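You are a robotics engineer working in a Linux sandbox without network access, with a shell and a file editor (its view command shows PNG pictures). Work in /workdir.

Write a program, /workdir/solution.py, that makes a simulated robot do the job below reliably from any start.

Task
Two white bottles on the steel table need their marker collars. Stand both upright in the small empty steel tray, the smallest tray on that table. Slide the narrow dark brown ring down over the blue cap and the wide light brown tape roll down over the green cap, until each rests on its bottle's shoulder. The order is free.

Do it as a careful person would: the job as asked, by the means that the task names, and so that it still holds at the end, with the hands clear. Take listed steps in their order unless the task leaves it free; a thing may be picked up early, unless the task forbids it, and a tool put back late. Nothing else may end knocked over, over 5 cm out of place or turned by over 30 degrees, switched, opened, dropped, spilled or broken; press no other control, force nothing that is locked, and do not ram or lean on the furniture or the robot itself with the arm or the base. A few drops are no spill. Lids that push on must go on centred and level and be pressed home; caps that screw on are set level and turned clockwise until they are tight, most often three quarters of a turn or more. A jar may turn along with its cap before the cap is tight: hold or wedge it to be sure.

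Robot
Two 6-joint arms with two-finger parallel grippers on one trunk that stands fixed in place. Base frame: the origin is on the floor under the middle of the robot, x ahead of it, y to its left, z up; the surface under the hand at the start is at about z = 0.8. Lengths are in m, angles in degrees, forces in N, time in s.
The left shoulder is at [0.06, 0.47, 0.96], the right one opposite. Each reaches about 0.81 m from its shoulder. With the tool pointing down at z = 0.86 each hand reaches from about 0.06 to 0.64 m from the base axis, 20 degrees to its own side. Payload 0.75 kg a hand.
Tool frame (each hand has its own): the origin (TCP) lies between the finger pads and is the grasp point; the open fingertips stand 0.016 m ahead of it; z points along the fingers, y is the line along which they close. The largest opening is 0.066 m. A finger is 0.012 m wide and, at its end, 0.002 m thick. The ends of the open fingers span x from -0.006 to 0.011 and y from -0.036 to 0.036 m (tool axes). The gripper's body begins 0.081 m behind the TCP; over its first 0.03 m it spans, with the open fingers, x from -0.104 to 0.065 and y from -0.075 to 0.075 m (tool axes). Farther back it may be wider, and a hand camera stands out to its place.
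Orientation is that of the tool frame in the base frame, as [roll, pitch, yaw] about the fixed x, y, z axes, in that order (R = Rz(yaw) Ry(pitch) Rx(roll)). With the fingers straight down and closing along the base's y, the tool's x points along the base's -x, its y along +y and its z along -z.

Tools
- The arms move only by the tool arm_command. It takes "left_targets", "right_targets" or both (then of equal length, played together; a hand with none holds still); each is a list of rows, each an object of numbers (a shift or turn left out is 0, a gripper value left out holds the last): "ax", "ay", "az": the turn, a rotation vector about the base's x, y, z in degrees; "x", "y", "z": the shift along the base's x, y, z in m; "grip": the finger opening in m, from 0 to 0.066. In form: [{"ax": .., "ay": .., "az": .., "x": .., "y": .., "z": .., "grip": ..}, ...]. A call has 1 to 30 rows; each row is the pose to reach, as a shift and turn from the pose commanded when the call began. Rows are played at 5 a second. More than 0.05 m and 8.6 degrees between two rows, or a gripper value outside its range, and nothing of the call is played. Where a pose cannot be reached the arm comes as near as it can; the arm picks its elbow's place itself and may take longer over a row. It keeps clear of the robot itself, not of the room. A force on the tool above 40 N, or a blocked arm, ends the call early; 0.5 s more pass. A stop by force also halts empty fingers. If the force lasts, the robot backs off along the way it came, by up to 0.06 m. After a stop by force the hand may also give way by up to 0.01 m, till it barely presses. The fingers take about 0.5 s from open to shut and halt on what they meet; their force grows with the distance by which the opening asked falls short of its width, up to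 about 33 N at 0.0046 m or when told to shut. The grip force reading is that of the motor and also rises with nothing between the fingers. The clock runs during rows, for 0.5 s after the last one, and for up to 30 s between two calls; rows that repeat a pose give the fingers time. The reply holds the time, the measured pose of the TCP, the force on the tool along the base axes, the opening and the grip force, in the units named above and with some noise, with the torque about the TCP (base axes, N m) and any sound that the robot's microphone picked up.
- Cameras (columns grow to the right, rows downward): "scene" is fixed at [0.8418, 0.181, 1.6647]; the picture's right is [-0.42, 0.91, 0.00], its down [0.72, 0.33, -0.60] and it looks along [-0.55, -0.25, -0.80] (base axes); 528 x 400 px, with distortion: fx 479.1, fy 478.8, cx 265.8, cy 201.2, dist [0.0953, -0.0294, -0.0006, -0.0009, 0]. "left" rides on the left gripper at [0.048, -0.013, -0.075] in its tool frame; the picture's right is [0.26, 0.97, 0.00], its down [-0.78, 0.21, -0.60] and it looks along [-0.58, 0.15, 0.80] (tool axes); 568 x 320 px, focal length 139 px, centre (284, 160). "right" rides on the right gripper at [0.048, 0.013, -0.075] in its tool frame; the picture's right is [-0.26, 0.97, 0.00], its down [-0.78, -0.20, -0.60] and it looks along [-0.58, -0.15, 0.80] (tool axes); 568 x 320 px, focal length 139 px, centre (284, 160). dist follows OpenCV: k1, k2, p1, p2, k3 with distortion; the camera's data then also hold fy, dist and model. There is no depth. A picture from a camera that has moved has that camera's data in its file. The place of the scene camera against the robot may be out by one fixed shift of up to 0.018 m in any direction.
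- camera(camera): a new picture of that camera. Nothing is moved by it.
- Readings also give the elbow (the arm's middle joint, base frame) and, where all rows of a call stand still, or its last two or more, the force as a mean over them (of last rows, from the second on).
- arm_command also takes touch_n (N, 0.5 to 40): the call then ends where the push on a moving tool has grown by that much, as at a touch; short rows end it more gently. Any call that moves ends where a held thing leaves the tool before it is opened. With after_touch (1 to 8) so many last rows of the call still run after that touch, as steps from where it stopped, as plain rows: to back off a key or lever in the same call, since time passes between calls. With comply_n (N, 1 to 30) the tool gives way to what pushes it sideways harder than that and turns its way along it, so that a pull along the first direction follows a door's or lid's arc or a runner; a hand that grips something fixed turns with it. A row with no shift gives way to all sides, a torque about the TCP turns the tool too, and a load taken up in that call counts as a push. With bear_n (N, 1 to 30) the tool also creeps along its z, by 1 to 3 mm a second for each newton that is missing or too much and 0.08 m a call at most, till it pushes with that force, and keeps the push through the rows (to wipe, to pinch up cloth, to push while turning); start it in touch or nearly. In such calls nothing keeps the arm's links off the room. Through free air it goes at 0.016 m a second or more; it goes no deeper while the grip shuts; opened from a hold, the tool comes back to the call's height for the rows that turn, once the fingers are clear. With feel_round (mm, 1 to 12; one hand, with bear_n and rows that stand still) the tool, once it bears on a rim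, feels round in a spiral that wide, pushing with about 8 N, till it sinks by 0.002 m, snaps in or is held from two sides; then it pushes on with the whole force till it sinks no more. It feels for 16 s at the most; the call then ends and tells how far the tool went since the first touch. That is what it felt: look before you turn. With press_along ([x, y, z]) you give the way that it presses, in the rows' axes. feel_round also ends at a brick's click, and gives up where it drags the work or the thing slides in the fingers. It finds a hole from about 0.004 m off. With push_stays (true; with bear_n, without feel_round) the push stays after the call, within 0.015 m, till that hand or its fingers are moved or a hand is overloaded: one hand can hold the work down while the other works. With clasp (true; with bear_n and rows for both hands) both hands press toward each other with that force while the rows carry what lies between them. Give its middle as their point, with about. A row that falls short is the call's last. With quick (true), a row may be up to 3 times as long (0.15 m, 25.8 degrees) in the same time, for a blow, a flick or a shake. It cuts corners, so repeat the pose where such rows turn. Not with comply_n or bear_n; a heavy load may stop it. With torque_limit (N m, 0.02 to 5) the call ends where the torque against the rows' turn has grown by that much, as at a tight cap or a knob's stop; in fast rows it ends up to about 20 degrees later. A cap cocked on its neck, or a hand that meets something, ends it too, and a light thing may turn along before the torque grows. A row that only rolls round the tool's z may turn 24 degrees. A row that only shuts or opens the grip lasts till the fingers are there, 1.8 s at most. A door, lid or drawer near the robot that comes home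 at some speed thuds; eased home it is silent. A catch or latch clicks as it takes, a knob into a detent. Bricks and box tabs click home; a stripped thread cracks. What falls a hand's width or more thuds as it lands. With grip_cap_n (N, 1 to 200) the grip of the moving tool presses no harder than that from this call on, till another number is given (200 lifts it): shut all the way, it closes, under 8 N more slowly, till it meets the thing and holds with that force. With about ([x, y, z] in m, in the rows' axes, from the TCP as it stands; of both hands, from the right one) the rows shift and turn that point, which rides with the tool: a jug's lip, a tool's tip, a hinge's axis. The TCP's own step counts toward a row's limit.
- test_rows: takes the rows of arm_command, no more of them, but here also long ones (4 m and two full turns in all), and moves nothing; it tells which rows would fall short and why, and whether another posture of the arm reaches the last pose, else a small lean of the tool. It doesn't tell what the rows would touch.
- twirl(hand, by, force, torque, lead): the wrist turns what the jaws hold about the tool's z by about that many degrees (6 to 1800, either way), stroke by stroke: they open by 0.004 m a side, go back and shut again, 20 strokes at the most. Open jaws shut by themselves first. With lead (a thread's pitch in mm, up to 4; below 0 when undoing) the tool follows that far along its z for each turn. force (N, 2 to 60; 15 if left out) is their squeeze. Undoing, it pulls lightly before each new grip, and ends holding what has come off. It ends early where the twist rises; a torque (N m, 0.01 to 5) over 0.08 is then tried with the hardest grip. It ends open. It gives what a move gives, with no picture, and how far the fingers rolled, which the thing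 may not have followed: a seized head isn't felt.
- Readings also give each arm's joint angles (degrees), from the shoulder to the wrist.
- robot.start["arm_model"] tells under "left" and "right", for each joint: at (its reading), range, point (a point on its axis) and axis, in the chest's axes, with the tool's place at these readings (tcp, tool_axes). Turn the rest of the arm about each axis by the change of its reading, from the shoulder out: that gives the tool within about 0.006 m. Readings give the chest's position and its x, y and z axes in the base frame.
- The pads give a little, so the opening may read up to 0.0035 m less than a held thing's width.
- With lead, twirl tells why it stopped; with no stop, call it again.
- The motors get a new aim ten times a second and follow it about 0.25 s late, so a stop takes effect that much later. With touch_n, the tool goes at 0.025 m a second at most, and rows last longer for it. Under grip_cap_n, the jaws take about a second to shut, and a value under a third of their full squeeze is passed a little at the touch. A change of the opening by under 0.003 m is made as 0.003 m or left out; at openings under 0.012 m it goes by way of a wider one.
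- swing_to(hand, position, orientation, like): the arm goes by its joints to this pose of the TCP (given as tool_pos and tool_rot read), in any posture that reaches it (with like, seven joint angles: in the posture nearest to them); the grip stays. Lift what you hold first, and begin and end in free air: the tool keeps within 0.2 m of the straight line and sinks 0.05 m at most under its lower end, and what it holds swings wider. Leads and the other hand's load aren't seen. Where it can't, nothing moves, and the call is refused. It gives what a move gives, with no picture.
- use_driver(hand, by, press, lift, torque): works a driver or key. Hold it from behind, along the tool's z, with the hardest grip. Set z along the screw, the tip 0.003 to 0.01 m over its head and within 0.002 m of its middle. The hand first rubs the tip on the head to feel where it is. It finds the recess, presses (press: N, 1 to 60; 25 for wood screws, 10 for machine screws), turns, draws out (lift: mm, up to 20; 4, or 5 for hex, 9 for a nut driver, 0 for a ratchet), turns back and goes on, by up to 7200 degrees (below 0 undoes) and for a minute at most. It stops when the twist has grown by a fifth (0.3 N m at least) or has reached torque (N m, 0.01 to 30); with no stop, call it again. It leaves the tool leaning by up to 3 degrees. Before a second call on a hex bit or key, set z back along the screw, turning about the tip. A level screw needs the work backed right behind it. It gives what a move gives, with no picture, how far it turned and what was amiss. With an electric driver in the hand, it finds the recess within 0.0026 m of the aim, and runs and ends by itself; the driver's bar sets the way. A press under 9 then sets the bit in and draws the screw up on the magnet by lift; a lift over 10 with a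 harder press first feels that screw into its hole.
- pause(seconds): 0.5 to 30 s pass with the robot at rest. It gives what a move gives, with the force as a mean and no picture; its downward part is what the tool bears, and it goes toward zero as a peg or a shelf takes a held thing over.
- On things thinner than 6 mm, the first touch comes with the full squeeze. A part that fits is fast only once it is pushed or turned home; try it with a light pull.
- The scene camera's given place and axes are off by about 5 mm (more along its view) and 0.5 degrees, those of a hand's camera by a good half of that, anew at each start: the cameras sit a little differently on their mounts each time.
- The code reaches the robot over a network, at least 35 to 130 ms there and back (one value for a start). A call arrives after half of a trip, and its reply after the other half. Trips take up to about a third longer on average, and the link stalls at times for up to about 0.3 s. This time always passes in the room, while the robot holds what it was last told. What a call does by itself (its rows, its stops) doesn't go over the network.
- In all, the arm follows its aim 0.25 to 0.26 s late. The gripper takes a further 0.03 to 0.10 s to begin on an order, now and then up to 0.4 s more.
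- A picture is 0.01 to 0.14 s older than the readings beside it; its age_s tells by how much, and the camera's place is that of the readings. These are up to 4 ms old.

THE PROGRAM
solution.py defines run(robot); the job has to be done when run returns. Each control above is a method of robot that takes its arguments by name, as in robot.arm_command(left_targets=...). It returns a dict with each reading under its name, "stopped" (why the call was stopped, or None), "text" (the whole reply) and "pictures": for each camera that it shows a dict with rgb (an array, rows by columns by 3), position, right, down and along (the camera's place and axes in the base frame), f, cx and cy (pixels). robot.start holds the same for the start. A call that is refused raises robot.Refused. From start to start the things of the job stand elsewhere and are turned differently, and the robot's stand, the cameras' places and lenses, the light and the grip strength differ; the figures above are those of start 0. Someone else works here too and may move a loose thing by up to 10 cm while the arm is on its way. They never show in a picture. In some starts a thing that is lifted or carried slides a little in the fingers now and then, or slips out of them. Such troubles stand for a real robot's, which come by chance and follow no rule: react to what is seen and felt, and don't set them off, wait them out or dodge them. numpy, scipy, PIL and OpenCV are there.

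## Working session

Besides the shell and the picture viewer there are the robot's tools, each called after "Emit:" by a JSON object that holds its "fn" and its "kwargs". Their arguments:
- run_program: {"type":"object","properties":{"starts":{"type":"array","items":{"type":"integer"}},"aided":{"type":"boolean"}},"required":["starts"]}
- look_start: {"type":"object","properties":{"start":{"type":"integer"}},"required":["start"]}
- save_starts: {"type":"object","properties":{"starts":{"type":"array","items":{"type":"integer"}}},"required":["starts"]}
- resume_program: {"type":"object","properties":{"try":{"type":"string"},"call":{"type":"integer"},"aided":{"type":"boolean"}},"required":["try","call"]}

Start 0 reads:
time: 0.0
left_tool_pos: [0.2757, 0.0902, 1.1196]
left_tool_rot: [179.4, -0.4, -180.0]
left_wrist_force: [0.3, 0.0, 0.1]
left_moment: [0.02, -0.04, 0.01]
left_grip_width: 0.0659
left_grasp_force: 0.1
left_joint angles: [60.4, 19.2, 0.0, 52.2, 0.1, 109.3, 60.4]
left_elbow: [0.1371, 0.3349, 1.2241]
right_tool_pos: [0.3084, -0.1738, 1.1198]
right_tool_rot: [-179.5, -0.4, 180.0]
right_wrist_force: [0.0, -0.6, 0.2]
right_moment: [-0.03, 0.02, -0.01]
right_grip_width: 0.0659
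right_grasp_force: 0.1
right_joint angles: [50.0, 7.3, 0.0, 69.3, 0.0, 104.1, 49.9]
right_elbow: [0.1219, -0.3961, 1.25]
chest position: [-0.0001, -0.0001, 0.9598]
chest axes: [[1.0, 0.0, 0.0], [0.0, 1.0, 0.0], [0.0, 0.0, 1.0]]
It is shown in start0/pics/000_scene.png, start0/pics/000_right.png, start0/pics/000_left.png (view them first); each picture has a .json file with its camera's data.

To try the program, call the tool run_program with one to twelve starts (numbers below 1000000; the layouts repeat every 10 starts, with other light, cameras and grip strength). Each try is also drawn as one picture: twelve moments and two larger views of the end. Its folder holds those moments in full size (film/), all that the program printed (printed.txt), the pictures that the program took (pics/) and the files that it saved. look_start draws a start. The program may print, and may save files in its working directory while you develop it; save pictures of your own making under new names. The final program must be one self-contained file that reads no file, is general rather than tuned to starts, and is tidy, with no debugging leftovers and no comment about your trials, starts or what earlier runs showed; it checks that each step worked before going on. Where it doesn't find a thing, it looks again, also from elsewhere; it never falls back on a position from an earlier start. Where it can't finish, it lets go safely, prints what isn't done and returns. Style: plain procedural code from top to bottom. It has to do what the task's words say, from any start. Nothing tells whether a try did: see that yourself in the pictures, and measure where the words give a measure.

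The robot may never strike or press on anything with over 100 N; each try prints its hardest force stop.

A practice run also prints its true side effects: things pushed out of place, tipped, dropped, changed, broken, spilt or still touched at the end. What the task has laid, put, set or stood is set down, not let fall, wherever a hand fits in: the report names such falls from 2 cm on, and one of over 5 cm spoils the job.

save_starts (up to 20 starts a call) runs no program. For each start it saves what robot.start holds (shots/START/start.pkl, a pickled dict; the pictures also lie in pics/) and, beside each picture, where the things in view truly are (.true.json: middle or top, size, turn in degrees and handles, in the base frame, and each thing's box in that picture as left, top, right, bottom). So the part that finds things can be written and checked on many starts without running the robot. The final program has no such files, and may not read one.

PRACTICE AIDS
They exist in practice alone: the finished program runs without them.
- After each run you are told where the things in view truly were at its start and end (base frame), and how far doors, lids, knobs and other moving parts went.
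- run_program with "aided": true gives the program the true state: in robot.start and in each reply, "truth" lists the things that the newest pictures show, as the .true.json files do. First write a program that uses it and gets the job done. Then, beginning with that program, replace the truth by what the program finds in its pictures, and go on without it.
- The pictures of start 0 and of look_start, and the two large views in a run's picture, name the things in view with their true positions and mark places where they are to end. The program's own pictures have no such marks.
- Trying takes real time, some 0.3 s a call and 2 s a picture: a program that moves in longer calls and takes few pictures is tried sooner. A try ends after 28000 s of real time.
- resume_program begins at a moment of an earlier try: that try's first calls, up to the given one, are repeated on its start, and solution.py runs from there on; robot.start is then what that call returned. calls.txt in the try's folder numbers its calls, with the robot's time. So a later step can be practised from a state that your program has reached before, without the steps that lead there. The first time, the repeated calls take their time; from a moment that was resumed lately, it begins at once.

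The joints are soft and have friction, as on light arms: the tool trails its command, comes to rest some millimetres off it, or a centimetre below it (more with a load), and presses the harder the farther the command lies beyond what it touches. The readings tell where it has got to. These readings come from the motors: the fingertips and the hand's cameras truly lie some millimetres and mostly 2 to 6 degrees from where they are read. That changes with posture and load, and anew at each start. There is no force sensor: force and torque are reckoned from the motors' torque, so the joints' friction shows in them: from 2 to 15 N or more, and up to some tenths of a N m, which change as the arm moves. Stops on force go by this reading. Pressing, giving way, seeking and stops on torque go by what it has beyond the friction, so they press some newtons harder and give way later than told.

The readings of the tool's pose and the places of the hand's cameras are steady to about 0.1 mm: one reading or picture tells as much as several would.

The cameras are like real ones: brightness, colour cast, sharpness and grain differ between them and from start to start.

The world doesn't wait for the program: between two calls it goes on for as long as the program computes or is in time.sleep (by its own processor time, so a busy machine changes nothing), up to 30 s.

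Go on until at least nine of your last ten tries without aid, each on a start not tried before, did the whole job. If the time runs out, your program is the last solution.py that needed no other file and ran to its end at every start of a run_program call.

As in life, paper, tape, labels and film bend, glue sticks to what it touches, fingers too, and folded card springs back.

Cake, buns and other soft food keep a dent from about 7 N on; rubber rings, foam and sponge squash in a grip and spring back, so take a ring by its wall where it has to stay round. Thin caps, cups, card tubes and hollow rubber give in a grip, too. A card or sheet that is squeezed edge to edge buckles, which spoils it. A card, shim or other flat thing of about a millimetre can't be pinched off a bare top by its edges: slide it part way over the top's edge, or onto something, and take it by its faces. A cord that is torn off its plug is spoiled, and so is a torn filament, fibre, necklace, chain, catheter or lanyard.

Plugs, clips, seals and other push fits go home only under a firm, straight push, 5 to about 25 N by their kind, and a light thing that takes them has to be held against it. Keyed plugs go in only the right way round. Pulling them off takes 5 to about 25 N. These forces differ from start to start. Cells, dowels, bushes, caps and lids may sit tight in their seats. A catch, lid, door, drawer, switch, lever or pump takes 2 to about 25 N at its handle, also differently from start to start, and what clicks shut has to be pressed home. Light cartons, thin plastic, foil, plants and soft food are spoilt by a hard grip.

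```bash
cd /workdir; ls -laR . | head -50; for f in start0/pics/*.json; do echo $f; cat $f; echo; done; nproc; python3 -c "import cv2, scipy, numpy; print(cv2.__version__, scipy.__version__, numpy.__version__)"; pip list 2>/dev/null | head -80
```

```text
.:
total 16
drwxr-xr-x  4 agent agent 4096 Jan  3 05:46 .
drwxr-xr-x 22 root  root  4096 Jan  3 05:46 ..
drwxr-xr-x  2 agent agent 4096 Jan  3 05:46 pics
drwxr-xr-x  3 agent agent 4096 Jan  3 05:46 start0

./pics:
total 8
drwxr-xr-x 2 agent agent 4096 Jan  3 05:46 .
drwxr-xr-x 4 agent agent 4096 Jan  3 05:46 ..

./start0:
total 12
drwxr-xr-x 3 agent agent 4096 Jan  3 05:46 .
drwxr-xr-x 4 agent agent 4096 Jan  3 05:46 ..
drwxr-xr-x 2 agent agent 4096 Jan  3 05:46 pics

./start0/pics:
total 880
drwxr-xr-x 2 agent agent   4096 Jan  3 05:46 .
drwxr-xr-x 3 agent agent   4096 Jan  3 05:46 ..
-rw-r--r-- 1 agent agent    195 Jan  1  1970 000_left.json
-rw-r--r-- 1 agent agent 288790 Jan  1  1970 000_left.png
-rw-r--r-- 1 agent agent    198 Jan  1  1970 000_right.json
-rw-r--r-- 1 agent agent 255732 Jan  1  1970 000_right.png
-rw-r--r-- 1 agent agent    275 Jan  1  1970 000_scene.json
-rw-r--r-- 1 agent agent 331092 Jan  1  1970 000_scene.png
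start0/pics/000_left.json
{"position": [0.2285, 0.0765, 1.1947], "right": [-0.2562, 0.9666, 0.0103], "down": [0.7786, 0.2, 0.5948], "along": [0.5728, 0.1604, -0.8039], "f": 138.6, "cx": 284.0, "cy": 160.0, "age_s": 0.026}
start0/pics/000_right.json
{"position": [0.26, -0.1603, 1.1952], "right": [0.2556, 0.9667, -0.0111], "down": [0.7791, -0.1992, 0.5944], "along": [0.5725, -0.1606, -0.804], "f": 138.6, "cx": 284.0, "cy": 160.0, "age_s": 0.027}
start0/pics/000_scene.json
{"position": [0.8418, 0.181, 1.6647], "right": [-0.4176, 0.9086, 0.0], "down": [0.7241, 0.3328, -0.6041], "along": [-0.549, -0.2523, -0.7969], "f": 479.1, "cx": 265.8, "cy": 201.2, "fy": 478.8, "dist": [0.0953, -0.0294, -0.0006, -0.0009, 0], "model": "radial", "age_s": 0.03}
2
4.12.0 1.16.1 2.3.5
```

View /workdir/start0/pics/000_scene.png

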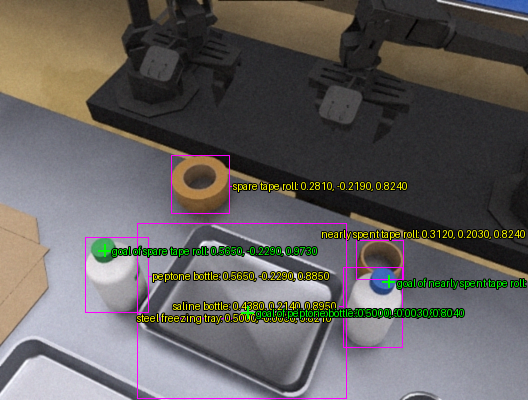

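View /workdir/start0/pics/000_right.png

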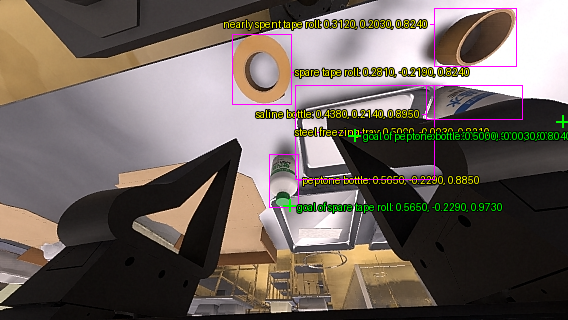

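View /workdir/start0/pics/000_left.png

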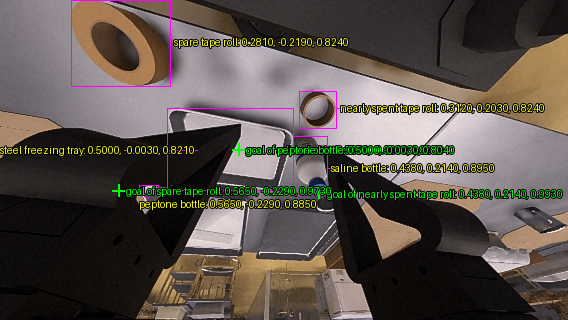

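Emit:
{"fn": "save_starts", "kwargs": {"starts": [0,1,2,3,4,5,6,7,8,9,10,11,12,13,14,15,16,17,18,19]}}

```text
shots/0: start.pkl, pics/000_scene.true.json, pics/000_right.true.json, pics/000_left.true.json
shots/1: start.pkl, pics/000_scene.true.json, pics/000_right.true.json, pics/000_left.true.json
shots/2: start.pkl, pics/000_scene.true.json, pics/000_right.true.json, pics/000_left.true.json
shots/3: start.pkl, pics/000_scene.true.json, pics/000_right.true.json, pics/000_left.true.json
shots/4: start.pkl, pics/000_scene.true.json, pics/000_right.true.json, pics/000_left.true.json
shots/5: start.pkl, pics/000_scene.true.json, pics/000_right.true.json, pics/000_left.true.json
shots/6: start.pkl, pics/000_scene.true.json, pics/000_right.true.json, pics/000_left.true.json
shots/7: start.pkl, pics/000_scene.true.json, pics/000_right.true.json, pics/000_left.true.json
shots/8: start.pkl, pics/000_scene.true.json, pics/000_right.true.json, pics/000_left.true.json
shots/9: start.pkl, pics/000_scene.true.json, pics/000_right.true.json, pics/000_left.true.json
shots/10: start.pkl, pics/000_scene.true.json, pics/000_right.true.json, pics/000_left.true.json
shots/11: start.pkl, pics/000_scene.true.json, pics/000_right.true.json, pics/000_left.true.json
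shots/12: start.pkl, pics/000_scene.true.json, pics/000_right.true.json, pics/000_left.true.json
shots/13: start.pkl, pics/000_scene.true.json, pics/000_right.true.json, pics/000_left.true.json
shots/14: start.pkl, pics/000_scene.true.json, pics/000_right.true.json, pics/000_left.true.json
shots/15: start.pkl, pics/000_scene.true.json, pics/000_right.true.json, pics/000_left.true.json
shots/16: start.pkl, pics/000_scene.true.json, pics/000_right.true.json, pics/000_left.true.json
shots/17: start.pkl, pics/000_scene.true.json, pics/000_right.true.json, pics/000_left.true.json
shots/18: start.pkl, pics/000_scene.true.json, pics/000_right.true.json, pics/000_left.true.json
shots/19: start.pkl, pics/000_scene.true.json, pics/000_right.true.json, pics/000_left.true.json
```

```bash
cd /workdir; ls shots/0 shots/0/pics; cat shots/0/pics/*.true.json; python3 -c "
import pickle
d=pickle.load(open('shots/0/start.pkl','rb'))
for k,v in d.items():
    if k=='pictures':
        for c,p in v.items():
            print(c,{a:(b if a!='rgb' else b.shape) for a,b in p.items()})
    else: print(k,repr(v))
"
```

```text
shots/0:
pics
start.pkl

shots/0/pics:
000_left.json
000_left.png
000_left.true.json
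000_right.json
000_right.png
000_right.true.json
000_scene.json
000_scene.png
000_scene.true.json
{"time_s": 0.0, "things": [{"name": "saline bottle", "centre": [0.438, 0.214, 0.895], "size": [0.08, 0.08, 0.19], "yaw": -86.0, "tilt": 0, "foot_top_z": [0.8, 0.99], "box": [293, 136, 327, 195]}, {"name": "steel tray", "top": [0.5, -0.003, 0.804], "size": [0.29, 0.21], "yaw": -90.0}, {"name": "nearly spent tape roll", "centre": [0.312, 0.203, 0.824], "size": [0.082, 0.08, 0.048], "yaw": -70.0, "tilt": 0, "foot_top_z": [0.8, 0.848], "box": [299, 91, 336, 128]}, {"name": "peptone bottle", "centre": [0.565, -0.229, 0.885], "size": [0.084, 0.084, 0.17], "yaw": -85.0, "tilt": 0, "foot_top_z": [0.8, 0.97], "box": [139, 185, 158, 193]}, {"name": "spare tape roll", "centre": [0.281, -0.219, 0.824], "size": [0.124, 0.121, 0.048], "yaw": 37.0, "tilt": 0, "foot_top_z": [0.8, 0.848], "box": [71, 0, 170, 86]}, {"name": "steel freezing tray", "centre": [0.5, -0.003, 0.821], "size": [0.32, 0.24, 0.042], "yaw": -90.0, "tilt": 0, "foot_top_z": [0.8, 0.842], "box": [167, 108, 293, 190]}]}{"time_s": 0.0, "things": [{"name": "saline bottle", "centre": [0.438, 0.214, 0.895], "size": [0.08, 0.08, 0.19], "yaw": -86.0, "tilt": 0, "foot_top_z": [0.8, 0.99], "box": [426, 85, 522, 119]}, {"name": "steel tray", "top": [0.5, -0.003, 0.804], "size": [0.29, 0.21], "yaw": -90.0}, {"name": "nearly spent tape roll", "centre": [0.312, 0.203, 0.824], "size": [0.082, 0.08, 0.048], "yaw": -70.0, "tilt": 0, "foot_top_z": [0.8, 0.848], "box": [434, 8, 516, 66]}, {"name": "peptone bottle", "centre": [0.565, -0.229, 0.885], "size": [0.084, 0.084, 0.17], "yaw": -85.0, "tilt": 0, "foot_top_z": [0.8, 0.97], "box": [269, 154, 298, 207]}, {"name": "spare tape roll", "centre": [0.281, -0.219, 0.824], "size": [0.124, 0.121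, 0.048], "yaw": 37.0, "tilt": 0, "foot_top_z": [0.8, 0.848], "box": [232, 34, 291, 104]}, {"name": "steel freezing tray", "centre": [0.5, -0.003, 0.821], "size": [0.32, 0.24, 0.042], "yaw": -90.0, "tilt": 0, "foot_top_z": [0.8, 0.842], "box": [295, 85, 434, 179]}]}{"time_s": 0.0, "things": [{"name": "saline bottle", "centre": [0.438, 0.214, 0.895], "size": [0.08, 0.08, 0.19], "yaw": -86.0, "tilt": 0, "foot_top_z": [0.8, 0.99], "box": [343, 267, 402, 347]}, {"name": "steel tray", "top": [0.5, -0.003, 0.804], "size": [0.29, 0.21], "yaw": -90.0}, {"name": "nearly spent tape roll", "centre": [0.312, 0.203, 0.824], "size": [0.082, 0.08, 0.048], "yaw": -70.0, "tilt": 0, "foot_top_z": [0.8, 0.848], "box": [356, 240, 403, 279]}, {"name": "peptone bottle", "centre": [0.565, -0.229, 0.885], "size": [0.084, 0.084, 0.17], "yaw": -85.0, "tilt": 0, "foot_top_z": [0.8, 0.97], "box": [85, 237, 148, 312]}, {"name": "spare tape roll", "centre": [0.281, -0.219, 0.824], "size": [0.124, 0.121, 0.048], "yaw": 37.0, "tilt": 0, "foot_top_z": [0.8, 0.848], "box": [171, 155, 229, 213]}, {"name": "steel freezing tray", "centre": [0.5, -0.003, 0.821], "size": [0.32, 0.24, 0.042], "yaw": -90.0, "tilt": 0, "foot_top_z": [0.8, 0.842], "box": [137, 223, 346, 398]}]}stopped None
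text 'time: 0.0\nleft_tool_pos: [0.2757, 0.0902, 1.1196]\nleft_tool_rot: [179.4, -0.4, -180.0]\nleft_wrist_force: [0.3, 0.0, 0.1]\nleft_moment: [0.02, -0.04, 0.01]\nleft_grip_width: 0.0659\nleft_grasp_force: 0.1\nleft_joint angles: [60.4, 19.2, 0.0, 52.2, 0.1, 109.3, 60.4]\nleft_elbow: [0.1371, 0.3349, 1.2241]\nright_tool_pos: [0.3084, -0.1738, 1.1198]\nright_tool_rot: [-179.5, -0.4, 180.0]\nright_wrist_force: [0.0, -0.6, 0.2]\nright_moment: [-0.03, 0.02, -0.01]\nright_grip_width: 0.0659\nright_grasp_force: 0.1\nright_joint angles: [50.0, 7.3, 0.0, 69.3, 0.0, 104.1, 49.9]\nright_elbow: [0.1219, -0.3961, 1.25]\nchest position: [-0.0001, -0.0001, 0.9598]\nchest axes: [[1.0, 0.0, 0.0], [0.0, 1.0, 0.0], [0.0, 0.0, 1.0]]'
time 0.0
left_tool_pos [0.2757, 0.0902, 1.1196]
left_tool_rot [179.4, -0.4, -180.0]
left_wrist_force [0.3, 0.0, 0.1]
left_moment [0.02, -0.04, 0.01]
left_grip_width 0.0659
left_grasp_force 0.1
left_joint angles [60.4, 19.2, 0.0, 52.2, 0.1, 109.3, 60.4]
left_elbow [0.1371, 0.3349, 1.2241]
right_tool_pos [0.3084, -0.1738, 1.1198]
right_tool_rot [-179.5, -0.4, 180.0]
right_wrist_force [0.0, -0.6, 0.2]
right_moment [-0.03, 0.02, -0.01]
right_grip_width 0.0659
right_grasp_force 0.1
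right_joint angles [50.0, 7.3, 0.0, 69.3, 0.0, 104.1, 49.9]
right_elbow [0.1219, -0.3961, 1.25]
chest position [-0.0001, -0.0001, 0.9598]
chest axes [[1.0, 0.0, 0.0], [0.0, 1.0, 0.0], [0.0, 0.0, 1.0]]
scene {'position': array([0.8418, 0.181 , 1.6647]), 'right': array([-0.4176,  0.9086,  0.    ]), 'down': array([ 0.7241,  0.3328, -0.6041]), 'along': array([-0.549 , -0.2523, -0.7969]), 'f': 479.1, 'cx': 265.8, 'cy': 201.2, 'fy': 478.8, 'dist': array([ 0.0953, -0.0294, -0.0006, -0.0009,  0.    ]), 'model': 'radial', 'age_s': 0.03, 'rgb': (400, 528, 3)}
right {'position': array([ 0.26  , -0.1603,  1.1952]), 'right': array([ 0.2556,  0.9667, -0.0111]), 'down': array([ 0.7791, -0.1992,  0.5944]), 'along': array([ 0.5725, -0.1606, -0.804 ]), 'f': 138.6, 'cx': 284.0, 'cy': 160.0, 'age_s': 0.027, 'rgb': (320, 568, 3)}
left {'position': array([0.2285, 0.0765, 1.1947]), 'right': array([-0.2562,  0.9666,  0.0103]), 'down': array([0.7786, 0.2   , 0.5948]), 'along': array([ 0.5728,  0.1604, -0.8039]), 'f': 138.6, 'cx': 284.0, 'cy': 160.0, 'age_s': 0.026, 'rgb': (320, 568, 3)}
arm_model {'left': {'at': [60.38, 19.22, 0.0, 52.23, 0.05, 109.27, 60.39], 'range': [[-175.0, 175.0], [-104.0, 70.0], [0.0, 0.0], [2.0, 178.0], [-175.0, 175.0], [-105.0, 126.0], [-175.0, 175.0]], 'point': [[0.06, 0.47, -0.048], [0.06, 0.47, 0.0], [0.06, 0.47, 0.0], [0.1366, 0.3353, 0.2637], [0.2303, 0.1705, 0.3273], [0.2772, 0.088, 0.3591], [0.2765, 0.0891, 0.2544]], 'axis': [[0.0, 0.0, -1.0], [0.8693, 0.4943, 0.0], [0.0, 0.0, 0.0], [0.8693, 0.4943, 0.0], [-0.4686, 0.8241, -0.3182], [0.8694, 0.494, -0.0009], [0.007, -0.0104, 0.9999]], 'slides': [False, False, False, False, False, False, False], 'tcp': [0.2759, 0.0901, 0.1594], 'tool_axes': [[-1.0, -0.0008, 0.0062], [-0.0008, 0.9999, 0.0104], [-0.0062, 0.0104, -0.9999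]]}, 'right': {'at': [49.99, 7.3, 0.0, 69.3, 0.02, 104.08, 49.91], 'range': [[-175.0, 175.0], [-104.0, 70.0], [0.0, 0.0], [2.0, 178.0], [-175.0, 175.0], [-105.0, 126.0], [-175.0, 175.0]], 'point': [[0.06, -0.47, -0.0481], [0.06, -0.47, 0.0], [0.06, -0.47, 0.0], [0.1225, -0.3956, 0.29], [0.2476, -0.2465, 0.3363], [0.3101, -0.172, 0.3595], [0.3093, -0.173, 0.2548]], 'axis': [[0.0, 0.0, 1.0], [-0.7659, 0.6429, 0.0], [0.0, 0.0, 0.0], [-0.7659, 0.6429, 0.0], [0.6254, 0.7451, 0.2317], [-0.766, 0.6429, 0.0003], [-0.0078, -0.0089, -0.9999]], 'slides': [False, False, False, False, False, False, False], 'tcp': [0.3086, -0.1738, 0.1598], 'tool_axes': [[-1.0, -0.0007, 0.007], [-0.0007, 1.0, -0.0089], [-0.007, -0.0089, -0.9999]]}}
```

```bash
cd /workdir; mkdir -p v; python3 -c "
import pickle,numpy as np,cv2
for cam,cols in (('scene',3),('left',3),('right',3)):
    ims=[]
    for s in range(12):
        d=pickle.load(open(f'shots/{s}/start.pkl','rb'))
        im=d['pictures'][cam]['rgb'][:,:,::-1].copy()
        cv2.putText(im,str(s),(5,20),0,0.7,(0,255,255),2)
        ims.append(im)
    rows=[np.hstack(ims[i:i+cols]) for i in range(0,12,cols)]
    cv2.imwrite(f'v/all_{cam}.png',np.vstack(rows))
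"
```

```text
(no output)
```

View /workdir/v/all_scene.png

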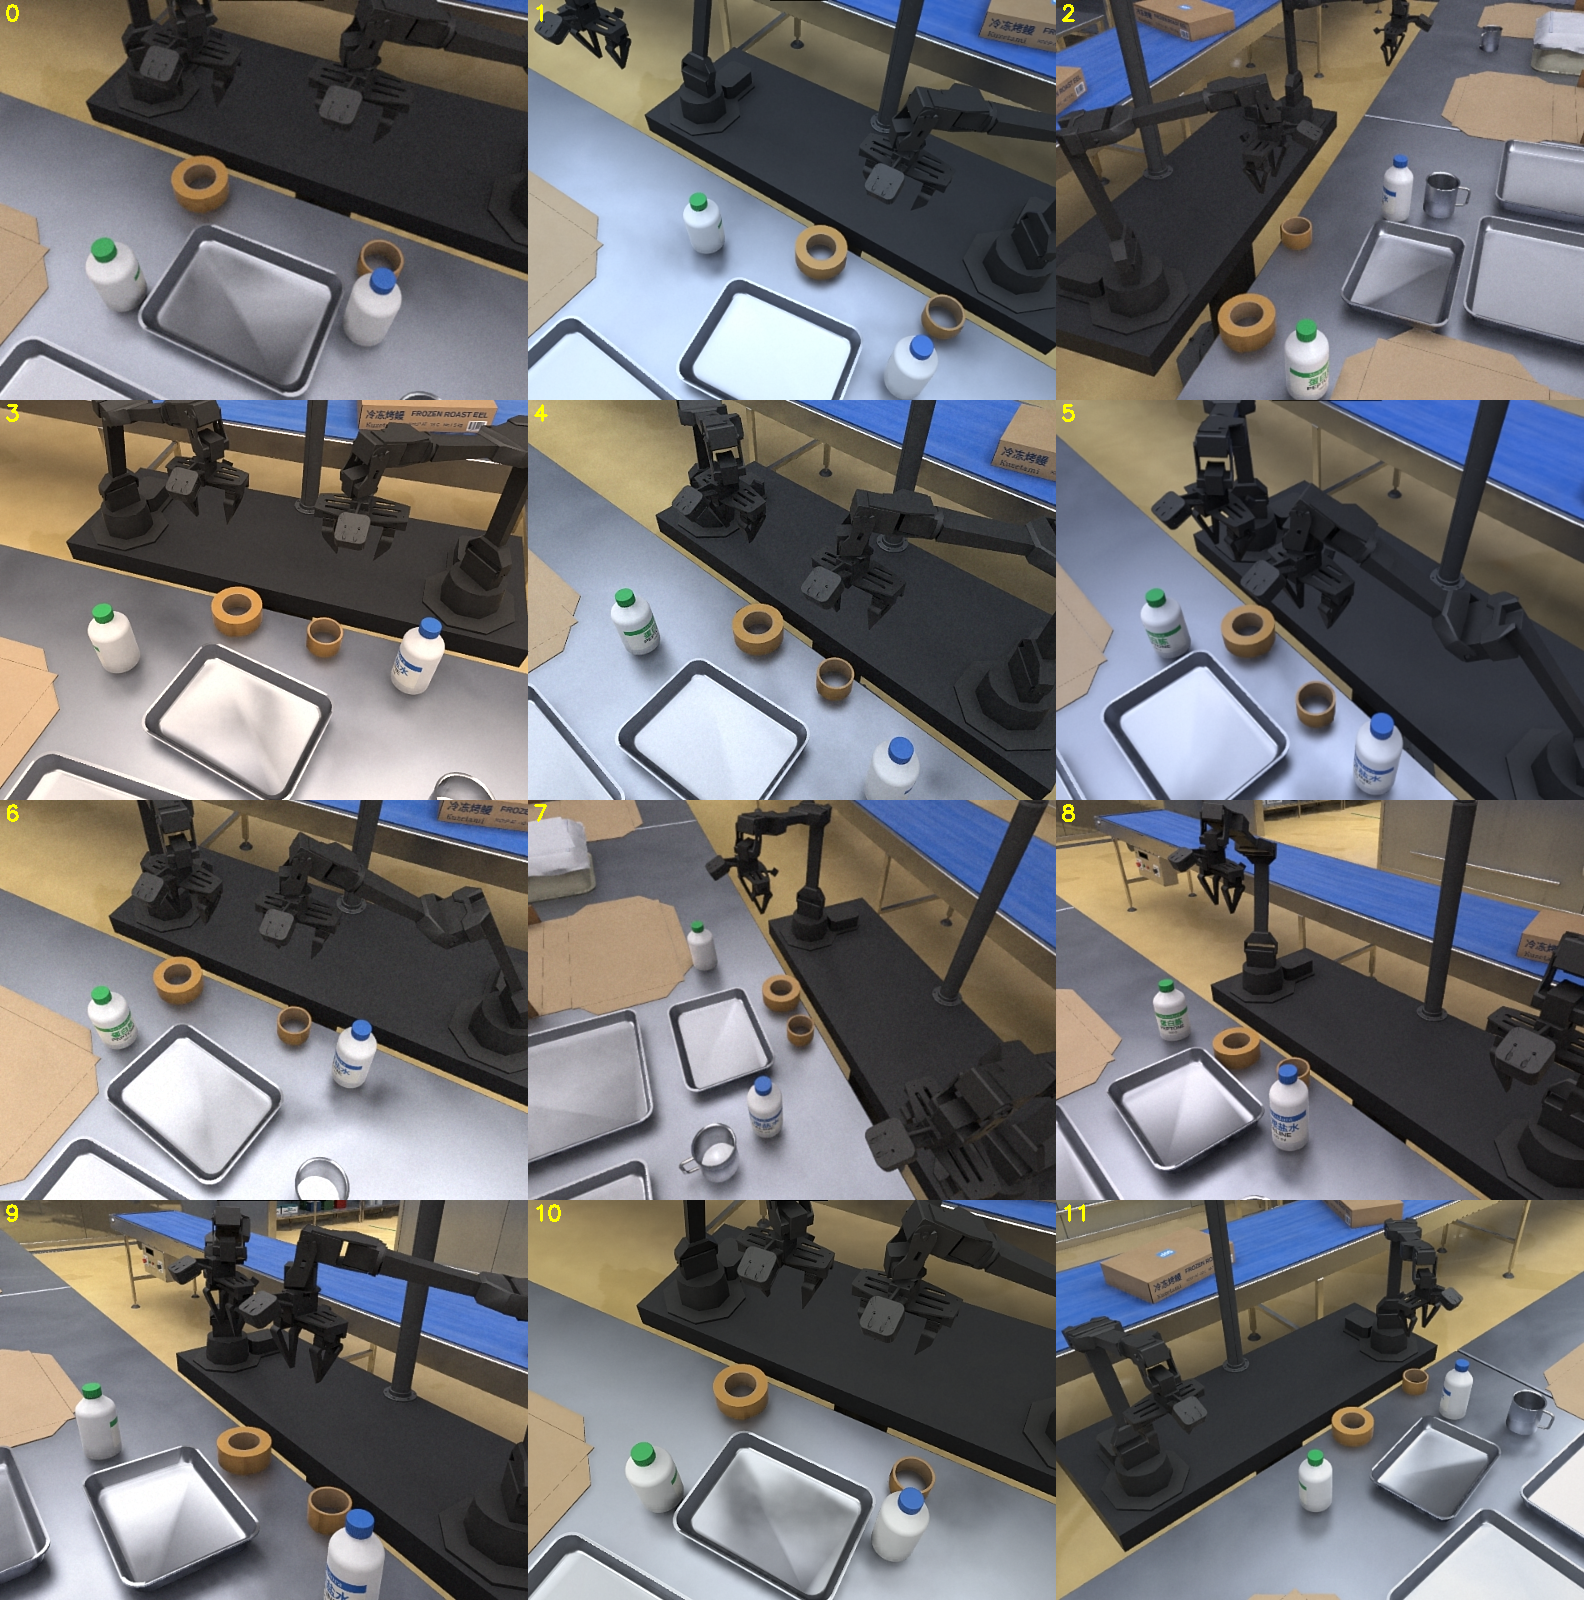

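```bash
cd /workdir; python3 -c "
import pickle,json,numpy as np
for s in range(20):
    d=pickle.load(open(f'shots/{s}/start.pkl','rb'))
    th={}
    for c in ('scene','left','right'):
        for t in json.load(open(f'shots/{s}/pics/000_{c}.true.json'))['things']: th[t['name']]=t
    p=d['pictures']['scene']
    print('---',s,'L',d['left_tool_pos'],d['left_tool_rot'],'R',d['right_tool_pos'],d['right_tool_rot'],'chest',d['chest position'], 'sh',d['arm_model']['left']['point'][1],d['arm_model']['right']['point'][1])
    print('  cam',p['position'],p['f'],p['rgb'].shape,p.get('dist'),p.get('model'),[ (d['pictures'][c]['f'],d['pictures'][c]['rgb'].shape,d['pictures'][c].get('dist')) for c in ('left','right')])
    for n in sorted(th):
        t=th[n]; print('    ',n,t.get('centre',t.get('top')),t['size'],t['yaw'],t.get('foot_top_z'))
"
```

```text
--- 0 L [0.2757, 0.0902, 1.1196] [179.4, -0.4, -180.0] R [0.3084, -0.1738, 1.1198] [-179.5, -0.4, 180.0] chest [-0.0001, -0.0001, 0.9598] sh [0.06, 0.47, 0.0] [0.06, -0.47, 0.0]
  cam [0.8418 0.181  1.6647] 479.1 (400, 528, 3) [ 0.0953 -0.0294 -0.0006 -0.0009  0.    ] radial [(138.6, (320, 568, 3), None), (138.6, (320, 568, 3), None)]
     nearly spent tape roll [0.312, 0.203, 0.824] [0.082, 0.08, 0.048] -70.0 [0.8, 0.848]
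     peptone bottle [0.565, -0.229, 0.885] [0.084, 0.084, 0.17] -85.0 [0.8, 0.97]
     saline bottle [0.438, 0.214, 0.895] [0.08, 0.08, 0.19] -86.0 [0.8, 0.99]
     spare tape roll [0.281, -0.219, 0.824] [0.124, 0.121, 0.048] 37.0 [0.8, 0.848]
     steel freezing tray [0.5, -0.003, 0.821] [0.32, 0.24, 0.042] -90.0 [0.8, 0.842]
     steel tray [0.5, -0.003, 0.804] [0.29, 0.21] -90.0 None
--- 1 L [0.2729, 0.2266, 1.1483] [179.4, -0.5, 179.9] R [0.3003, -0.47, 1.1576] [-180.0, -0.5, 179.8] chest [0.0001, 0.0001, 0.9602] sh [0.06, 0.47, 0.0] [0.06, -0.47, 0.0]
  cam [0.8075 0.3821 1.8083] 468.5 (400, 528, 3) [ 0.0953 -0.0294 -0.0006 -0.0009  0.    ] radial [(138.6, (320, 568, 3), None), (138.6, (320, 568, 3), None)]
     nearly spent tape roll [0.253, 0.389, 0.824] [0.082, 0.08, 0.048] 84.0 [0.8, 0.848]
     peptone bottle [0.39, -0.173, 0.885] [0.084, 0.084, 0.17] -79.0 [0.8, 0.97]
     saline bottle [0.414, 0.379, 0.895] [0.08, 0.08, 0.19] -87.0 [0.8, 0.99]
     spare tape roll [0.269, 0.083, 0.824] [0.124, 0.121, 0.048] 100.0 [0.8, 0.848]
     steel freezing tray [0.536, 0.136, 0.821] [0.32, 0.24, 0.042] 100.0 [0.8, 0.842]
     steel tray [0.536, 0.136, 0.804] [0.29, 0.21] 100.0 None
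--- 2 L [0.3968, 0.4696, 1.1167] [180.0, -0.6, -179.9] R [0.3252, -0.3154, 1.1213] [-179.8, -0.4, 180.0] chest [0.0, 0.0, 0.96] sh [0.06, 0.47, 0.0] [0.06, -0.47, 0.0]
  cam [ 0.7497 -1.15    1.7238] 528.2 (400, 528, 3) [ 0.0953 -0.0294 -0.0006 -0.0009  0.    ] radial [(138.6, (320, 568, 3), None), (138.6, (320, 568, 3), None)]
     nearly spent tape roll [0.302, -0.12, 0.824] [0.082, 0.08, 0.048] -158.0 [0.8, 0.848]
     peptone bottle [0.492, -0.535, 0.885] [0.084, 0.084, 0.17] 68.0 [0.8, 0.97]
     saline bottle [0.526, 0.084, 0.895] [0.08, 0.08, 0.19] -88.0 [0.8, 0.99]
     spare tape roll [0.317, -0.446, 0.824] [0.124, 0.121, 0.048] -74.0 [0.8, 0.848]
     steel freezing tray [0.611, -0.17, 0.821] [0.32, 0.24, 0.042] -91.0 [0.8, 0.842]
     steel tray [0.611, -0.17, 0.804] [0.29, 0.21] -91.0 None
--- 3 L [0.2978, 0.1924, 1.1202] [179.5, -0.4, 180.0] R [0.2761, -0.0902, 1.119] [-179.3, -0.4, -180.0] chest [0.0, 0.0, 0.9598] sh [0.06, 0.47, 0.0] [0.06, -0.47, 0.0]
  cam [0.9518 0.2445 1.6548] 446.6 (400, 528, 3) [ 0.0953 -0.0294 -0.0006 -0.0009  0.    ] radial [(138.6, (320, 568, 3), None), (138.6, (320, 568, 3), None)]
     nearly spent tape roll [0.275, 0.165, 0.824] [0.082, 0.08, 0.048] -49.0 [0.8, 0.848]
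     peptone bottle [0.465, -0.266, 0.885] [0.084, 0.084, 0.17] -12.0 [0.8, 0.97]
     saline bottle [0.314, 0.367, 0.895] [0.08, 0.08, 0.19] 6.0 [0.8, 0.99]
     spare tape roll [0.262, -0.059, 0.824] [0.124, 0.121, 0.048] 9.0 [0.8, 0.848]
     steel freezing tray [0.528, 0.05, 0.821] [0.32, 0.24, 0.042] 79.0 [0.8, 0.842]
     steel tray [0.528, 0.05, 0.804] [0.29, 0.21] 79.0 None
--- 4 L [0.2871, 0.2081, 1.1209] [179.5, -0.4, 179.9] R [0.2758, -0.0914, 1.119] [-179.3, -0.4, 180.0] chest [0.0001, -0.0, 0.9598] sh [0.06, 0.47, 0.0] [0.06, -0.47, 0.0]
  cam [0.7286 0.4615 1.7085] 455.4 (400, 528, 3) [ 0.0953 -0.0294 -0.0006 -0.0009  0.    ] radial [(138.6, (320, 568, 3), None), (138.6, (320, 568, 3), None)]
     nearly spent tape roll [0.255, 0.164, 0.824] [0.082, 0.08, 0.048] -10.0 [0.8, 0.848]
     peptone bottle [0.476, -0.256, 0.885] [0.084, 0.084, 0.17] -148.0 [0.8, 0.97]
     saline bottle [0.371, 0.382, 0.895] [0.08, 0.08, 0.19] -111.0 [0.8, 0.99]
     spare tape roll [0.271, -0.064, 0.824] [0.124, 0.121, 0.048] -80.0 [0.8, 0.848]
     steel freezing tray [0.527, 0.072, 0.821] [0.32, 0.24, 0.042] 97.0 [0.8, 0.842]
     steel tray [0.527, 0.072, 0.804] [0.29, 0.21] 97.0 None
--- 5 L [0.2873, 0.0471, 1.1187] [179.3, -0.4, -180.0] R [0.3017, -0.1859, 1.1194] [-179.4, -0.6, 180.0] chest [-0.0, -0.0001, 0.96] sh [0.06, 0.47, 0.0] [0.06, -0.47, 0.0]
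  cam [0.6307 0.4554 1.6948] 481.2 (400, 528, 3) [ 0.0953 -0.0294 -0.0006 -0.0009  0.    ] radial [(138.6, (320, 568, 3), None), (138.6, (320, 568, 3), None)]
     nearly spent tape roll [0.284, 0.043, 0.824] [0.082, 0.08, 0.048] 105.0 [0.8, 0.848]
     peptone bottle [0.416, -0.315, 0.885] [0.084, 0.084, 0.17] 111.0 [0.8, 0.97]
     saline bottle [0.294, 0.22, 0.895] [0.08, 0.08, 0.19] 80.0 [0.8, 0.99]
     spare tape roll [0.269, -0.213, 0.824] [0.124, 0.121, 0.048] 102.0 [0.8, 0.848]
     steel freezing tray [0.5, -0.071, 0.821] [0.32, 0.24, 0.042] -90.0 [0.8, 0.842]
     steel tray [0.5, -0.071, 0.804] [0.29, 0.21] -90.0 None
--- 6 L [0.2868, 0.0487, 1.1187] [179.2, -0.4, 180.0] R [0.3023, -0.1849, 1.1198] [-179.4, -0.5, -180.0] chest [0.0, 0.0001, 0.96] sh [0.06, 0.47, 0.0] [0.06, -0.47, 0.0]
  cam [0.825  0.2669 1.7316] 446.1 (400, 528, 3) [ 0.0953 -0.0294 -0.0006 -0.0009  0.    ] radial [(138.6, (320, 568, 3), None), (138.6, (320, 568, 3), None)]
     nearly spent tape roll [0.262, 0.041, 0.824] [0.082, 0.08, 0.048] 47.0 [0.8, 0.848]
     peptone bottle [0.474, -0.326, 0.885] [0.084, 0.084, 0.17] 166.0 [0.8, 0.97]
     saline bottle [0.307, 0.205, 0.895] [0.08, 0.08, 0.19] 38.0 [0.8, 0.99]
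     spare tape roll [0.275, -0.29, 0.824] [0.124, 0.121, 0.048] 142.0 [0.8, 0.848]
     steel freezing tray [0.532, -0.065, 0.821] [0.32, 0.24, 0.042] 80.0 [0.8, 0.842]
     steel tray [0.532, -0.065, 0.804] [0.29, 0.21] 80.0 None
--- 7 L [0.3, 0.4704, 1.1577] [-179.9, -0.4, -180.0] R [0.3138, -0.277, 1.1443] [-179.6, -0.5, 180.0] chest [0.0, 0.0, 0.96] sh [0.06, 0.47, 0.0] [0.06, -0.47, 0.0]
  cam [0.55   0.5921 1.7327] 382.3 (400, 528, 3) [ 0.0953 -0.0294 -0.0006 -0.0009  0.    ] radial [(138.6, (320, 568, 3), None), (138.6, (320, 568, 3), None)]
     nearly spent tape roll [0.271, -0.058, 0.824] [0.082, 0.08, 0.048] 62.0 [0.8, 0.848]
     peptone bottle [0.458, -0.486, 0.885] [0.084, 0.084, 0.17] -10.0 [0.8, 0.97]
     saline bottle [0.457, 0.167, 0.895] [0.08, 0.08, 0.19] 147.0 [0.8, 0.99]
     spare tape roll [0.268, -0.225, 0.824] [0.124, 0.121, 0.048] 113.0 [0.8, 0.848]
     steel freezing tray [0.5, -0.126, 0.821] [0.32, 0.24, 0.042] -90.0 [0.8, 0.842]
     steel tray [0.5, -0.126, 0.804] [0.29, 0.21] -90.0 None
--- 8 L [0.3008, 0.4701, 1.1575] [180.0, -0.4, 179.9] R [0.248, -0.3373, 1.2002] [-179.9, -0.3, 180.0] chest [0.0001, 0.0, 0.9601] sh [0.06, 0.47, 0.0] [0.06, -0.47, 0.0]
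  cam [0.8169 0.6067 1.5907] 457.8 (400, 528, 3) [ 0.0953 -0.0294 -0.0006 -0.0009  0.    ] radial [(138.6, (320, 568, 3), None), (138.6, (320, 568, 3), None)]
     nearly spent tape roll [0.263, -0.079, 0.824] [0.082, 0.08, 0.048] 102.0 [0.8, 0.848]
     peptone bottle [0.373, -0.474, 0.885] [0.084, 0.084, 0.17] 147.0 [0.8, 0.97]
     saline bottle [0.381, 0.052, 0.895] [0.08, 0.08, 0.19] 102.0 [0.8, 0.99]
     spare tape roll [0.3, -0.27, 0.824] [0.124, 0.121, 0.048] -90.0 [0.8, 0.848]
     steel tray [0.506, -0.175, 0.804] [0.29, 0.21] -93.0 None
--- 9 L [0.2965, 0.1944, 1.1208] [179.6, -0.5, 180.0] R [0.2829, -0.064, 1.1184] [-179.2, -0.5, -179.9] chest [-0.0, -0.0001, 0.9602] sh [0.06, 0.47, 0.0] [0.06, -0.47, 0.0]
  cam [0.7516 0.7431 1.4543] 479.4 (400, 528, 3) [ 0.0953 -0.0294 -0.0006 -0.0009  0.    ] radial [(138.6, (320, 568, 3), None), (138.6, (320, 568, 3), None)]
     nearly spent tape roll [0.251, 0.236, 0.824] [0.082, 0.08, 0.048] 22.0 [0.8, 0.848]
     peptone bottle [0.535, -0.238, 0.885] [0.084, 0.084, 0.17] -64.0 [0.8, 0.97]
     saline bottle [0.358, 0.407, 0.895] [0.08, 0.08, 0.19] 65.0 [0.8, 0.99]
     spare tape roll [0.278, -0.027, 0.824] [0.124, 0.121, 0.048] 58.0 [0.8, 0.848]
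     steel freezing tray [0.506, 0.059, 0.821] [0.32, 0.24, 0.042] 87.0 [0.8, 0.842]
     steel tray [0.506, 0.059, 0.804] [0.29, 0.21] 87.0 None
--- 10 L [0.2743, 0.0952, 1.1452] [179.4, -0.4, 179.9] R [0.27, -0.1066, 1.1475] [-179.4, -0.4, -180.0] chest [0.0002, -0.0, 0.96] sh [0.06, 0.47, 0.0] [0.06, -0.47, 0.0]
  cam [0.8001 0.1996 1.6858] 469.0 (400, 528, 3) [ 0.0953 -0.0294 -0.0006 -0.0009  0.    ] radial [(138.6, (320, 568, 3), None), (138.6, (320, 568, 3), None)]
     nearly spent tape roll [0.312, 0.203, 0.824] [0.082, 0.08, 0.048] -70.0 [0.8, 0.848]
     peptone bottle [0.565, -0.229, 0.885] [0.084, 0.084, 0.17] -85.0 [0.8, 0.97]
     saline bottle [0.438, 0.214, 0.895] [0.08, 0.08, 0.19] -86.0 [0.8, 0.99]
     spare tape roll [0.281, -0.219, 0.824] [0.124, 0.121, 0.048] 37.0 [0.8, 0.848]
     steel freezing tray [0.5, -0.003, 0.821] [0.32, 0.24, 0.042] -90.0 [0.8, 0.842]
     steel tray [0.5, -0.003, 0.804] [0.29, 0.21] -90.0 None
--- 11 L [0.3267, 0.2621, 1.1202] [179.4, -0.5, -180.0] R [0.3004, -0.47, 1.1575] [180.0, -0.5, 179.8] chest [0.0, 0.0001, 0.9598] sh [0.06, 0.47, 0.0] [0.06, -0.47, 0.0]
  cam [ 1.0733 -0.7604  1.8823] 528.2 (400, 528, 3) [ 0.0953 -0.0294 -0.0006 -0.0009  0.    ] radial [(138.6, (320, 568, 3), None), (138.6, (320, 568, 3), None)]
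     nearly spent tape roll [0.253, 0.389, 0.824] [0.082, 0.08, 0.048] 84.0 [0.8, 0.848]
     peptone bottle [0.39, -0.173, 0.885] [0.084, 0.084, 0.17] -79.0 [0.8, 0.97]
     saline bottle [0.414, 0.379, 0.895] [0.08, 0.08, 0.19] -87.0 [0.8, 0.99]
     spare tape roll [0.269, 0.083, 0.824] [0.124, 0.121, 0.048] 100.0 [0.8, 0.848]
     steel cup [0.607, 0.484, 0.851] [0.13, 0.091, 0.102] 5.0 [0.8, 0.902]
     steel freezing tray [0.536, 0.136, 0.821] [0.32, 0.24, 0.042] 100.0 [0.8, 0.842]
     steel tray [0.536, 0.136, 0.804] [0.29, 0.21] 100.0 None
--- 12 L [0.3969, 0.4696, 1.1166] [180.0, -0.6, -179.9] R [0.302, -0.2904, 1.1213] [-179.8, -0.5, -179.9] chest [-0.0002, -0.0001, 0.9601] sh [0.06, 0.47, 0.0] [0.06, -0.47, 0.0]
  cam [ 0.8986 -0.5529  1.7509] 390.5 (400, 528, 3) [ 0.0953 -0.0294 -0.0006 -0.0009  0.    ] radial [(138.6, (320, 568, 3), None), (138.6, (320, 568, 3), None)]
     nearly spent tape roll [0.302, -0.12, 0.824] [0.082, 0.08, 0.048] -158.0 [0.8, 0.848]
     peptone bottle [0.492, -0.535, 0.885] [0.084, 0.084, 0.17] 68.0 [0.8, 0.97]
     saline bottle [0.526, 0.084, 0.895] [0.08, 0.08, 0.19] -88.0 [0.8, 0.99]
     spare tape roll [0.317, -0.446, 0.824] [0.124, 0.121, 0.048] -74.0 [0.8, 0.848]
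     steel tray [0.611, -0.17, 0.804] [0.29, 0.21] -91.0 None
--- 13 L [0.3003, 0.1886, 1.1204] [179.5, -0.4, 179.9] R [0.2716, -0.103, 1.1192] [-179.4, -0.3, 180.0] chest [0.0, 0.0, 0.9599] sh [0.06, 0.47, 0.0] [0.06, -0.47, 0.0]
  cam [0.8923 0.5475 1.5248] 494.3 (400, 528, 3) [ 0.0953 -0.0294 -0.0006 -0.0009  0.    ] radial [(138.6, (320, 568, 3), None), (138.6, (320, 568, 3), None)]
     nearly spent tape roll [0.275, 0.165, 0.824] [0.082, 0.08, 0.048] -49.0 [0.8, 0.848]
     peptone bottle [0.465, -0.266, 0.885] [0.084, 0.084, 0.17] -12.0 [0.8, 0.97]
     saline bottle [0.314, 0.367, 0.895] [0.08, 0.08, 0.19] 6.0 [0.8, 0.99]
     spare tape roll [0.262, -0.059, 0.824] [0.124, 0.121, 0.048] 9.0 [0.8, 0.848]
     steel freezing tray [0.528, 0.05, 0.821] [0.32, 0.24, 0.042] 79.0 [0.8, 0.842]
     steel tray [0.528, 0.05, 0.804] [0.29, 0.21] 79.0 None
--- 14 L [0.3019, 0.1863, 1.1206] [179.6, -0.2, 180.0] R [0.2833, -0.0649, 1.1187] [-179.2, -0.4, -179.9] chest [-0.0001, 0.0001, 0.96] sh [0.06, 0.47, 0.0] [0.06, -0.47, 0.0]
  cam [ 0.6741 -0.5287  1.5854] 347.9 (400, 528, 3) [ 0.0953 -0.0294 -0.0006 -0.0009  0.    ] radial [(138.6, (320, 568, 3), None), (138.6, (320, 568, 3), None)]
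     nearly spent tape roll [0.255, 0.164, 0.824] [0.082, 0.08, 0.048] -10.0 [0.8, 0.848]
     peptone bottle [0.476, -0.256, 0.885] [0.084, 0.084, 0.17] -148.0 [0.8, 0.97]
     saline bottle [0.371, 0.382, 0.895] [0.08, 0.08, 0.19] -111.0 [0.8, 0.99]
     spare tape roll [0.271, -0.064, 0.824] [0.124, 0.121, 0.048] -80.0 [0.8, 0.848]
     steel freezing tray [0.527, 0.072, 0.821] [0.32, 0.24, 0.042] 98.0 [0.8, 0.842]
     steel tray [0.527, 0.072, 0.804] [0.29, 0.21] 98.0 None
--- 15 L [0.2853, 0.0569, 1.1187] [179.2, -0.4, -180.0] R [0.3138, -0.1653, 1.1191] [-179.4, -0.6, -179.9] chest [0.0001, 0.0002, 0.96] sh [0.06, 0.47, 0.0] [0.06, -0.47, 0.0]
  cam [ 0.712  -0.5164  1.683 ] 384.1 (400, 528, 3) [ 0.0953 -0.0294 -0.0006 -0.0009  0.    ] radial [(138.6, (320, 568, 3), None), (138.6, (320, 568, 3), None)]
     nearly spent tape roll [0.284, 0.043, 0.824] [0.082, 0.08, 0.048] 105.0 [0.8, 0.848]
     peptone bottle [0.416, -0.315, 0.885] [0.084, 0.084, 0.17] 111.0 [0.8, 0.97]
     saline bottle [0.294, 0.22, 0.895] [0.08, 0.08, 0.19] 80.0 [0.8, 0.99]
     spare tape roll [0.269, -0.213, 0.824] [0.124, 0.121, 0.048] 102.0 [0.8, 0.848]
     steel freezing tray [0.5, -0.071, 0.821] [0.32, 0.24, 0.042] -90.0 [0.8, 0.842]
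     steel tray [0.5, -0.071, 0.804] [0.29, 0.21] -90.0 None
--- 16 L [0.2782, 0.086, 1.1188] [179.2, -0.4, -180.0] R [0.2759, -0.2229, 1.1576] [-179.6, -0.5, -179.9] chest [-0.0, 0.0001, 0.9598] sh [0.06, 0.47, 0.0] [0.06, -0.47, 0.0]
  cam [ 0.8926 -0.6236  1.4866] 380.2 (400, 528, 3) [ 0.0953 -0.0294 -0.0006 -0.0009  0.    ] radial [(138.6, (320, 568, 3), None), (138.6, (320, 568, 3), None)]
     nearly spent tape roll [0.262, 0.041, 0.824] [0.082, 0.08, 0.048] 47.0 [0.8, 0.848]
     peptone bottle [0.474, -0.326, 0.885] [0.084, 0.084, 0.17] 166.0 [0.8, 0.97]
     saline bottle [0.307, 0.205, 0.895] [0.08, 0.08, 0.19] 38.0 [0.8, 0.99]
     spare tape roll [0.275, -0.29, 0.824] [0.124, 0.121, 0.048] 142.0 [0.8, 0.848]
     steel freezing tray [0.532, -0.065, 0.821] [0.32, 0.24, 0.042] 80.0 [0.8, 0.842]
     steel tray [0.532, -0.065, 0.804] [0.29, 0.21] 80.0 None
--- 17 L [0.3964, 0.4707, 1.1154] [-179.9, -0.7, -180.0] R [0.3266, -0.2618, 1.1206] [-179.6, -0.5, 180.0] chest [0.0002, 0.0001, 0.9599] sh [0.06, 0.47, 0.0] [0.06, -0.47, 0.0]
  cam [0.8831 0.9149 1.7698] 528.2 (400, 528, 3) [ 0.0953 -0.0294 -0.0006 -0.0009  0.    ] radial [(138.6, (320, 568, 3), None), (138.6, (320, 568, 3), None)]
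     nearly spent tape roll [0.271, -0.058, 0.824] [0.082, 0.08, 0.048] 63.0 [0.8, 0.848]
     peptone bottle [0.458, -0.486, 0.885] [0.084, 0.084, 0.17] -10.0 [0.8, 0.97]
     saline bottle [0.457, 0.167, 0.895] [0.08, 0.08, 0.19] 147.0 [0.8, 0.99]
     spare tape roll [0.268, -0.225, 0.824] [0.124, 0.121, 0.048] 113.0 [0.8, 0.848]
     steel cup [0.607, 0.216, 0.851] [0.13, 0.091, 0.102] 5.0 [0.8, 0.902]
     steel freezing tray [0.5, -0.126, 0.821] [0.32, 0.24, 0.042] -90.0 [0.8, 0.842]
     steel tray [0.5, -0.126, 0.804] [0.29, 0.21] -90.0 None
--- 18 L [0.3005, 0.4701, 1.1574] [180.0, -0.4, 179.9] R [0.2523, -0.3334, 1.2058] [-179.9, -0.3, -180.0] chest [-0.0001, 0.0001, 0.9601] sh [0.06, 0.47, 0.0] [0.06, -0.47, 0.0]
  cam [0.7107 0.642  1.6208] 506.9 (400, 528, 3) [ 0.0953 -0.0294 -0.0006 -0.0009  0.    ] radial [(138.6, (320, 568, 3), None), (138.6, (320, 568, 3), None)]
     nearly spent tape roll [0.263, -0.079, 0.824] [0.082, 0.08, 0.048] 102.0 [0.8, 0.848]
     peptone bottle [0.373, -0.474, 0.885] [0.084, 0.084, 0.17] 147.0 [0.8, 0.97]
     saline bottle [0.381, 0.052, 0.895] [0.08, 0.08, 0.19] 102.0 [0.8, 0.99]
     spare tape roll [0.3, -0.27, 0.824] [0.124, 0.121, 0.048] -90.0 [0.8, 0.848]
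     steel tray [0.506, -0.175, 0.804] [0.29, 0.21] -93.0 None
--- 19 L [0.2824, 0.2142, 1.1209] [179.6, -0.4, 180.0] R [0.2834, -0.0623, 1.1182] [-179.2, -0.5, -179.9] chest [0.0, -0.0001, 0.96] sh [0.06, 0.47, 0.0] [0.06, -0.47, 0.0]
  cam [0.7245 0.6268 1.6147] 458.8 (400, 528, 3) [ 0.0953 -0.0294 -0.0006 -0.0009  0.    ] radial [(138.6, (320, 568, 3), None), (138.6, (320, 568, 3), None)]
     nearly spent tape roll [0.251, 0.236, 0.824] [0.082, 0.08, 0.048] 22.0 [0.8, 0.848]
     peptone bottle [0.535, -0.238, 0.885] [0.084, 0.084, 0.17] -64.0 [0.8, 0.97]
     saline bottle [0.358, 0.407, 0.895] [0.08, 0.08, 0.19] 65.0 [0.8, 0.99]
     spare tape roll [0.278, -0.027, 0.824] [0.124, 0.121, 0.048] 58.0 [0.8, 0.848]
     steel freezing tray [0.506, 0.059, 0.821] [0.32, 0.24, 0.042] 87.0 [0.8, 0.842]
     steel tray [0.506, 0.059, 0.804] [0.29, 0.21] 87.0 None
```

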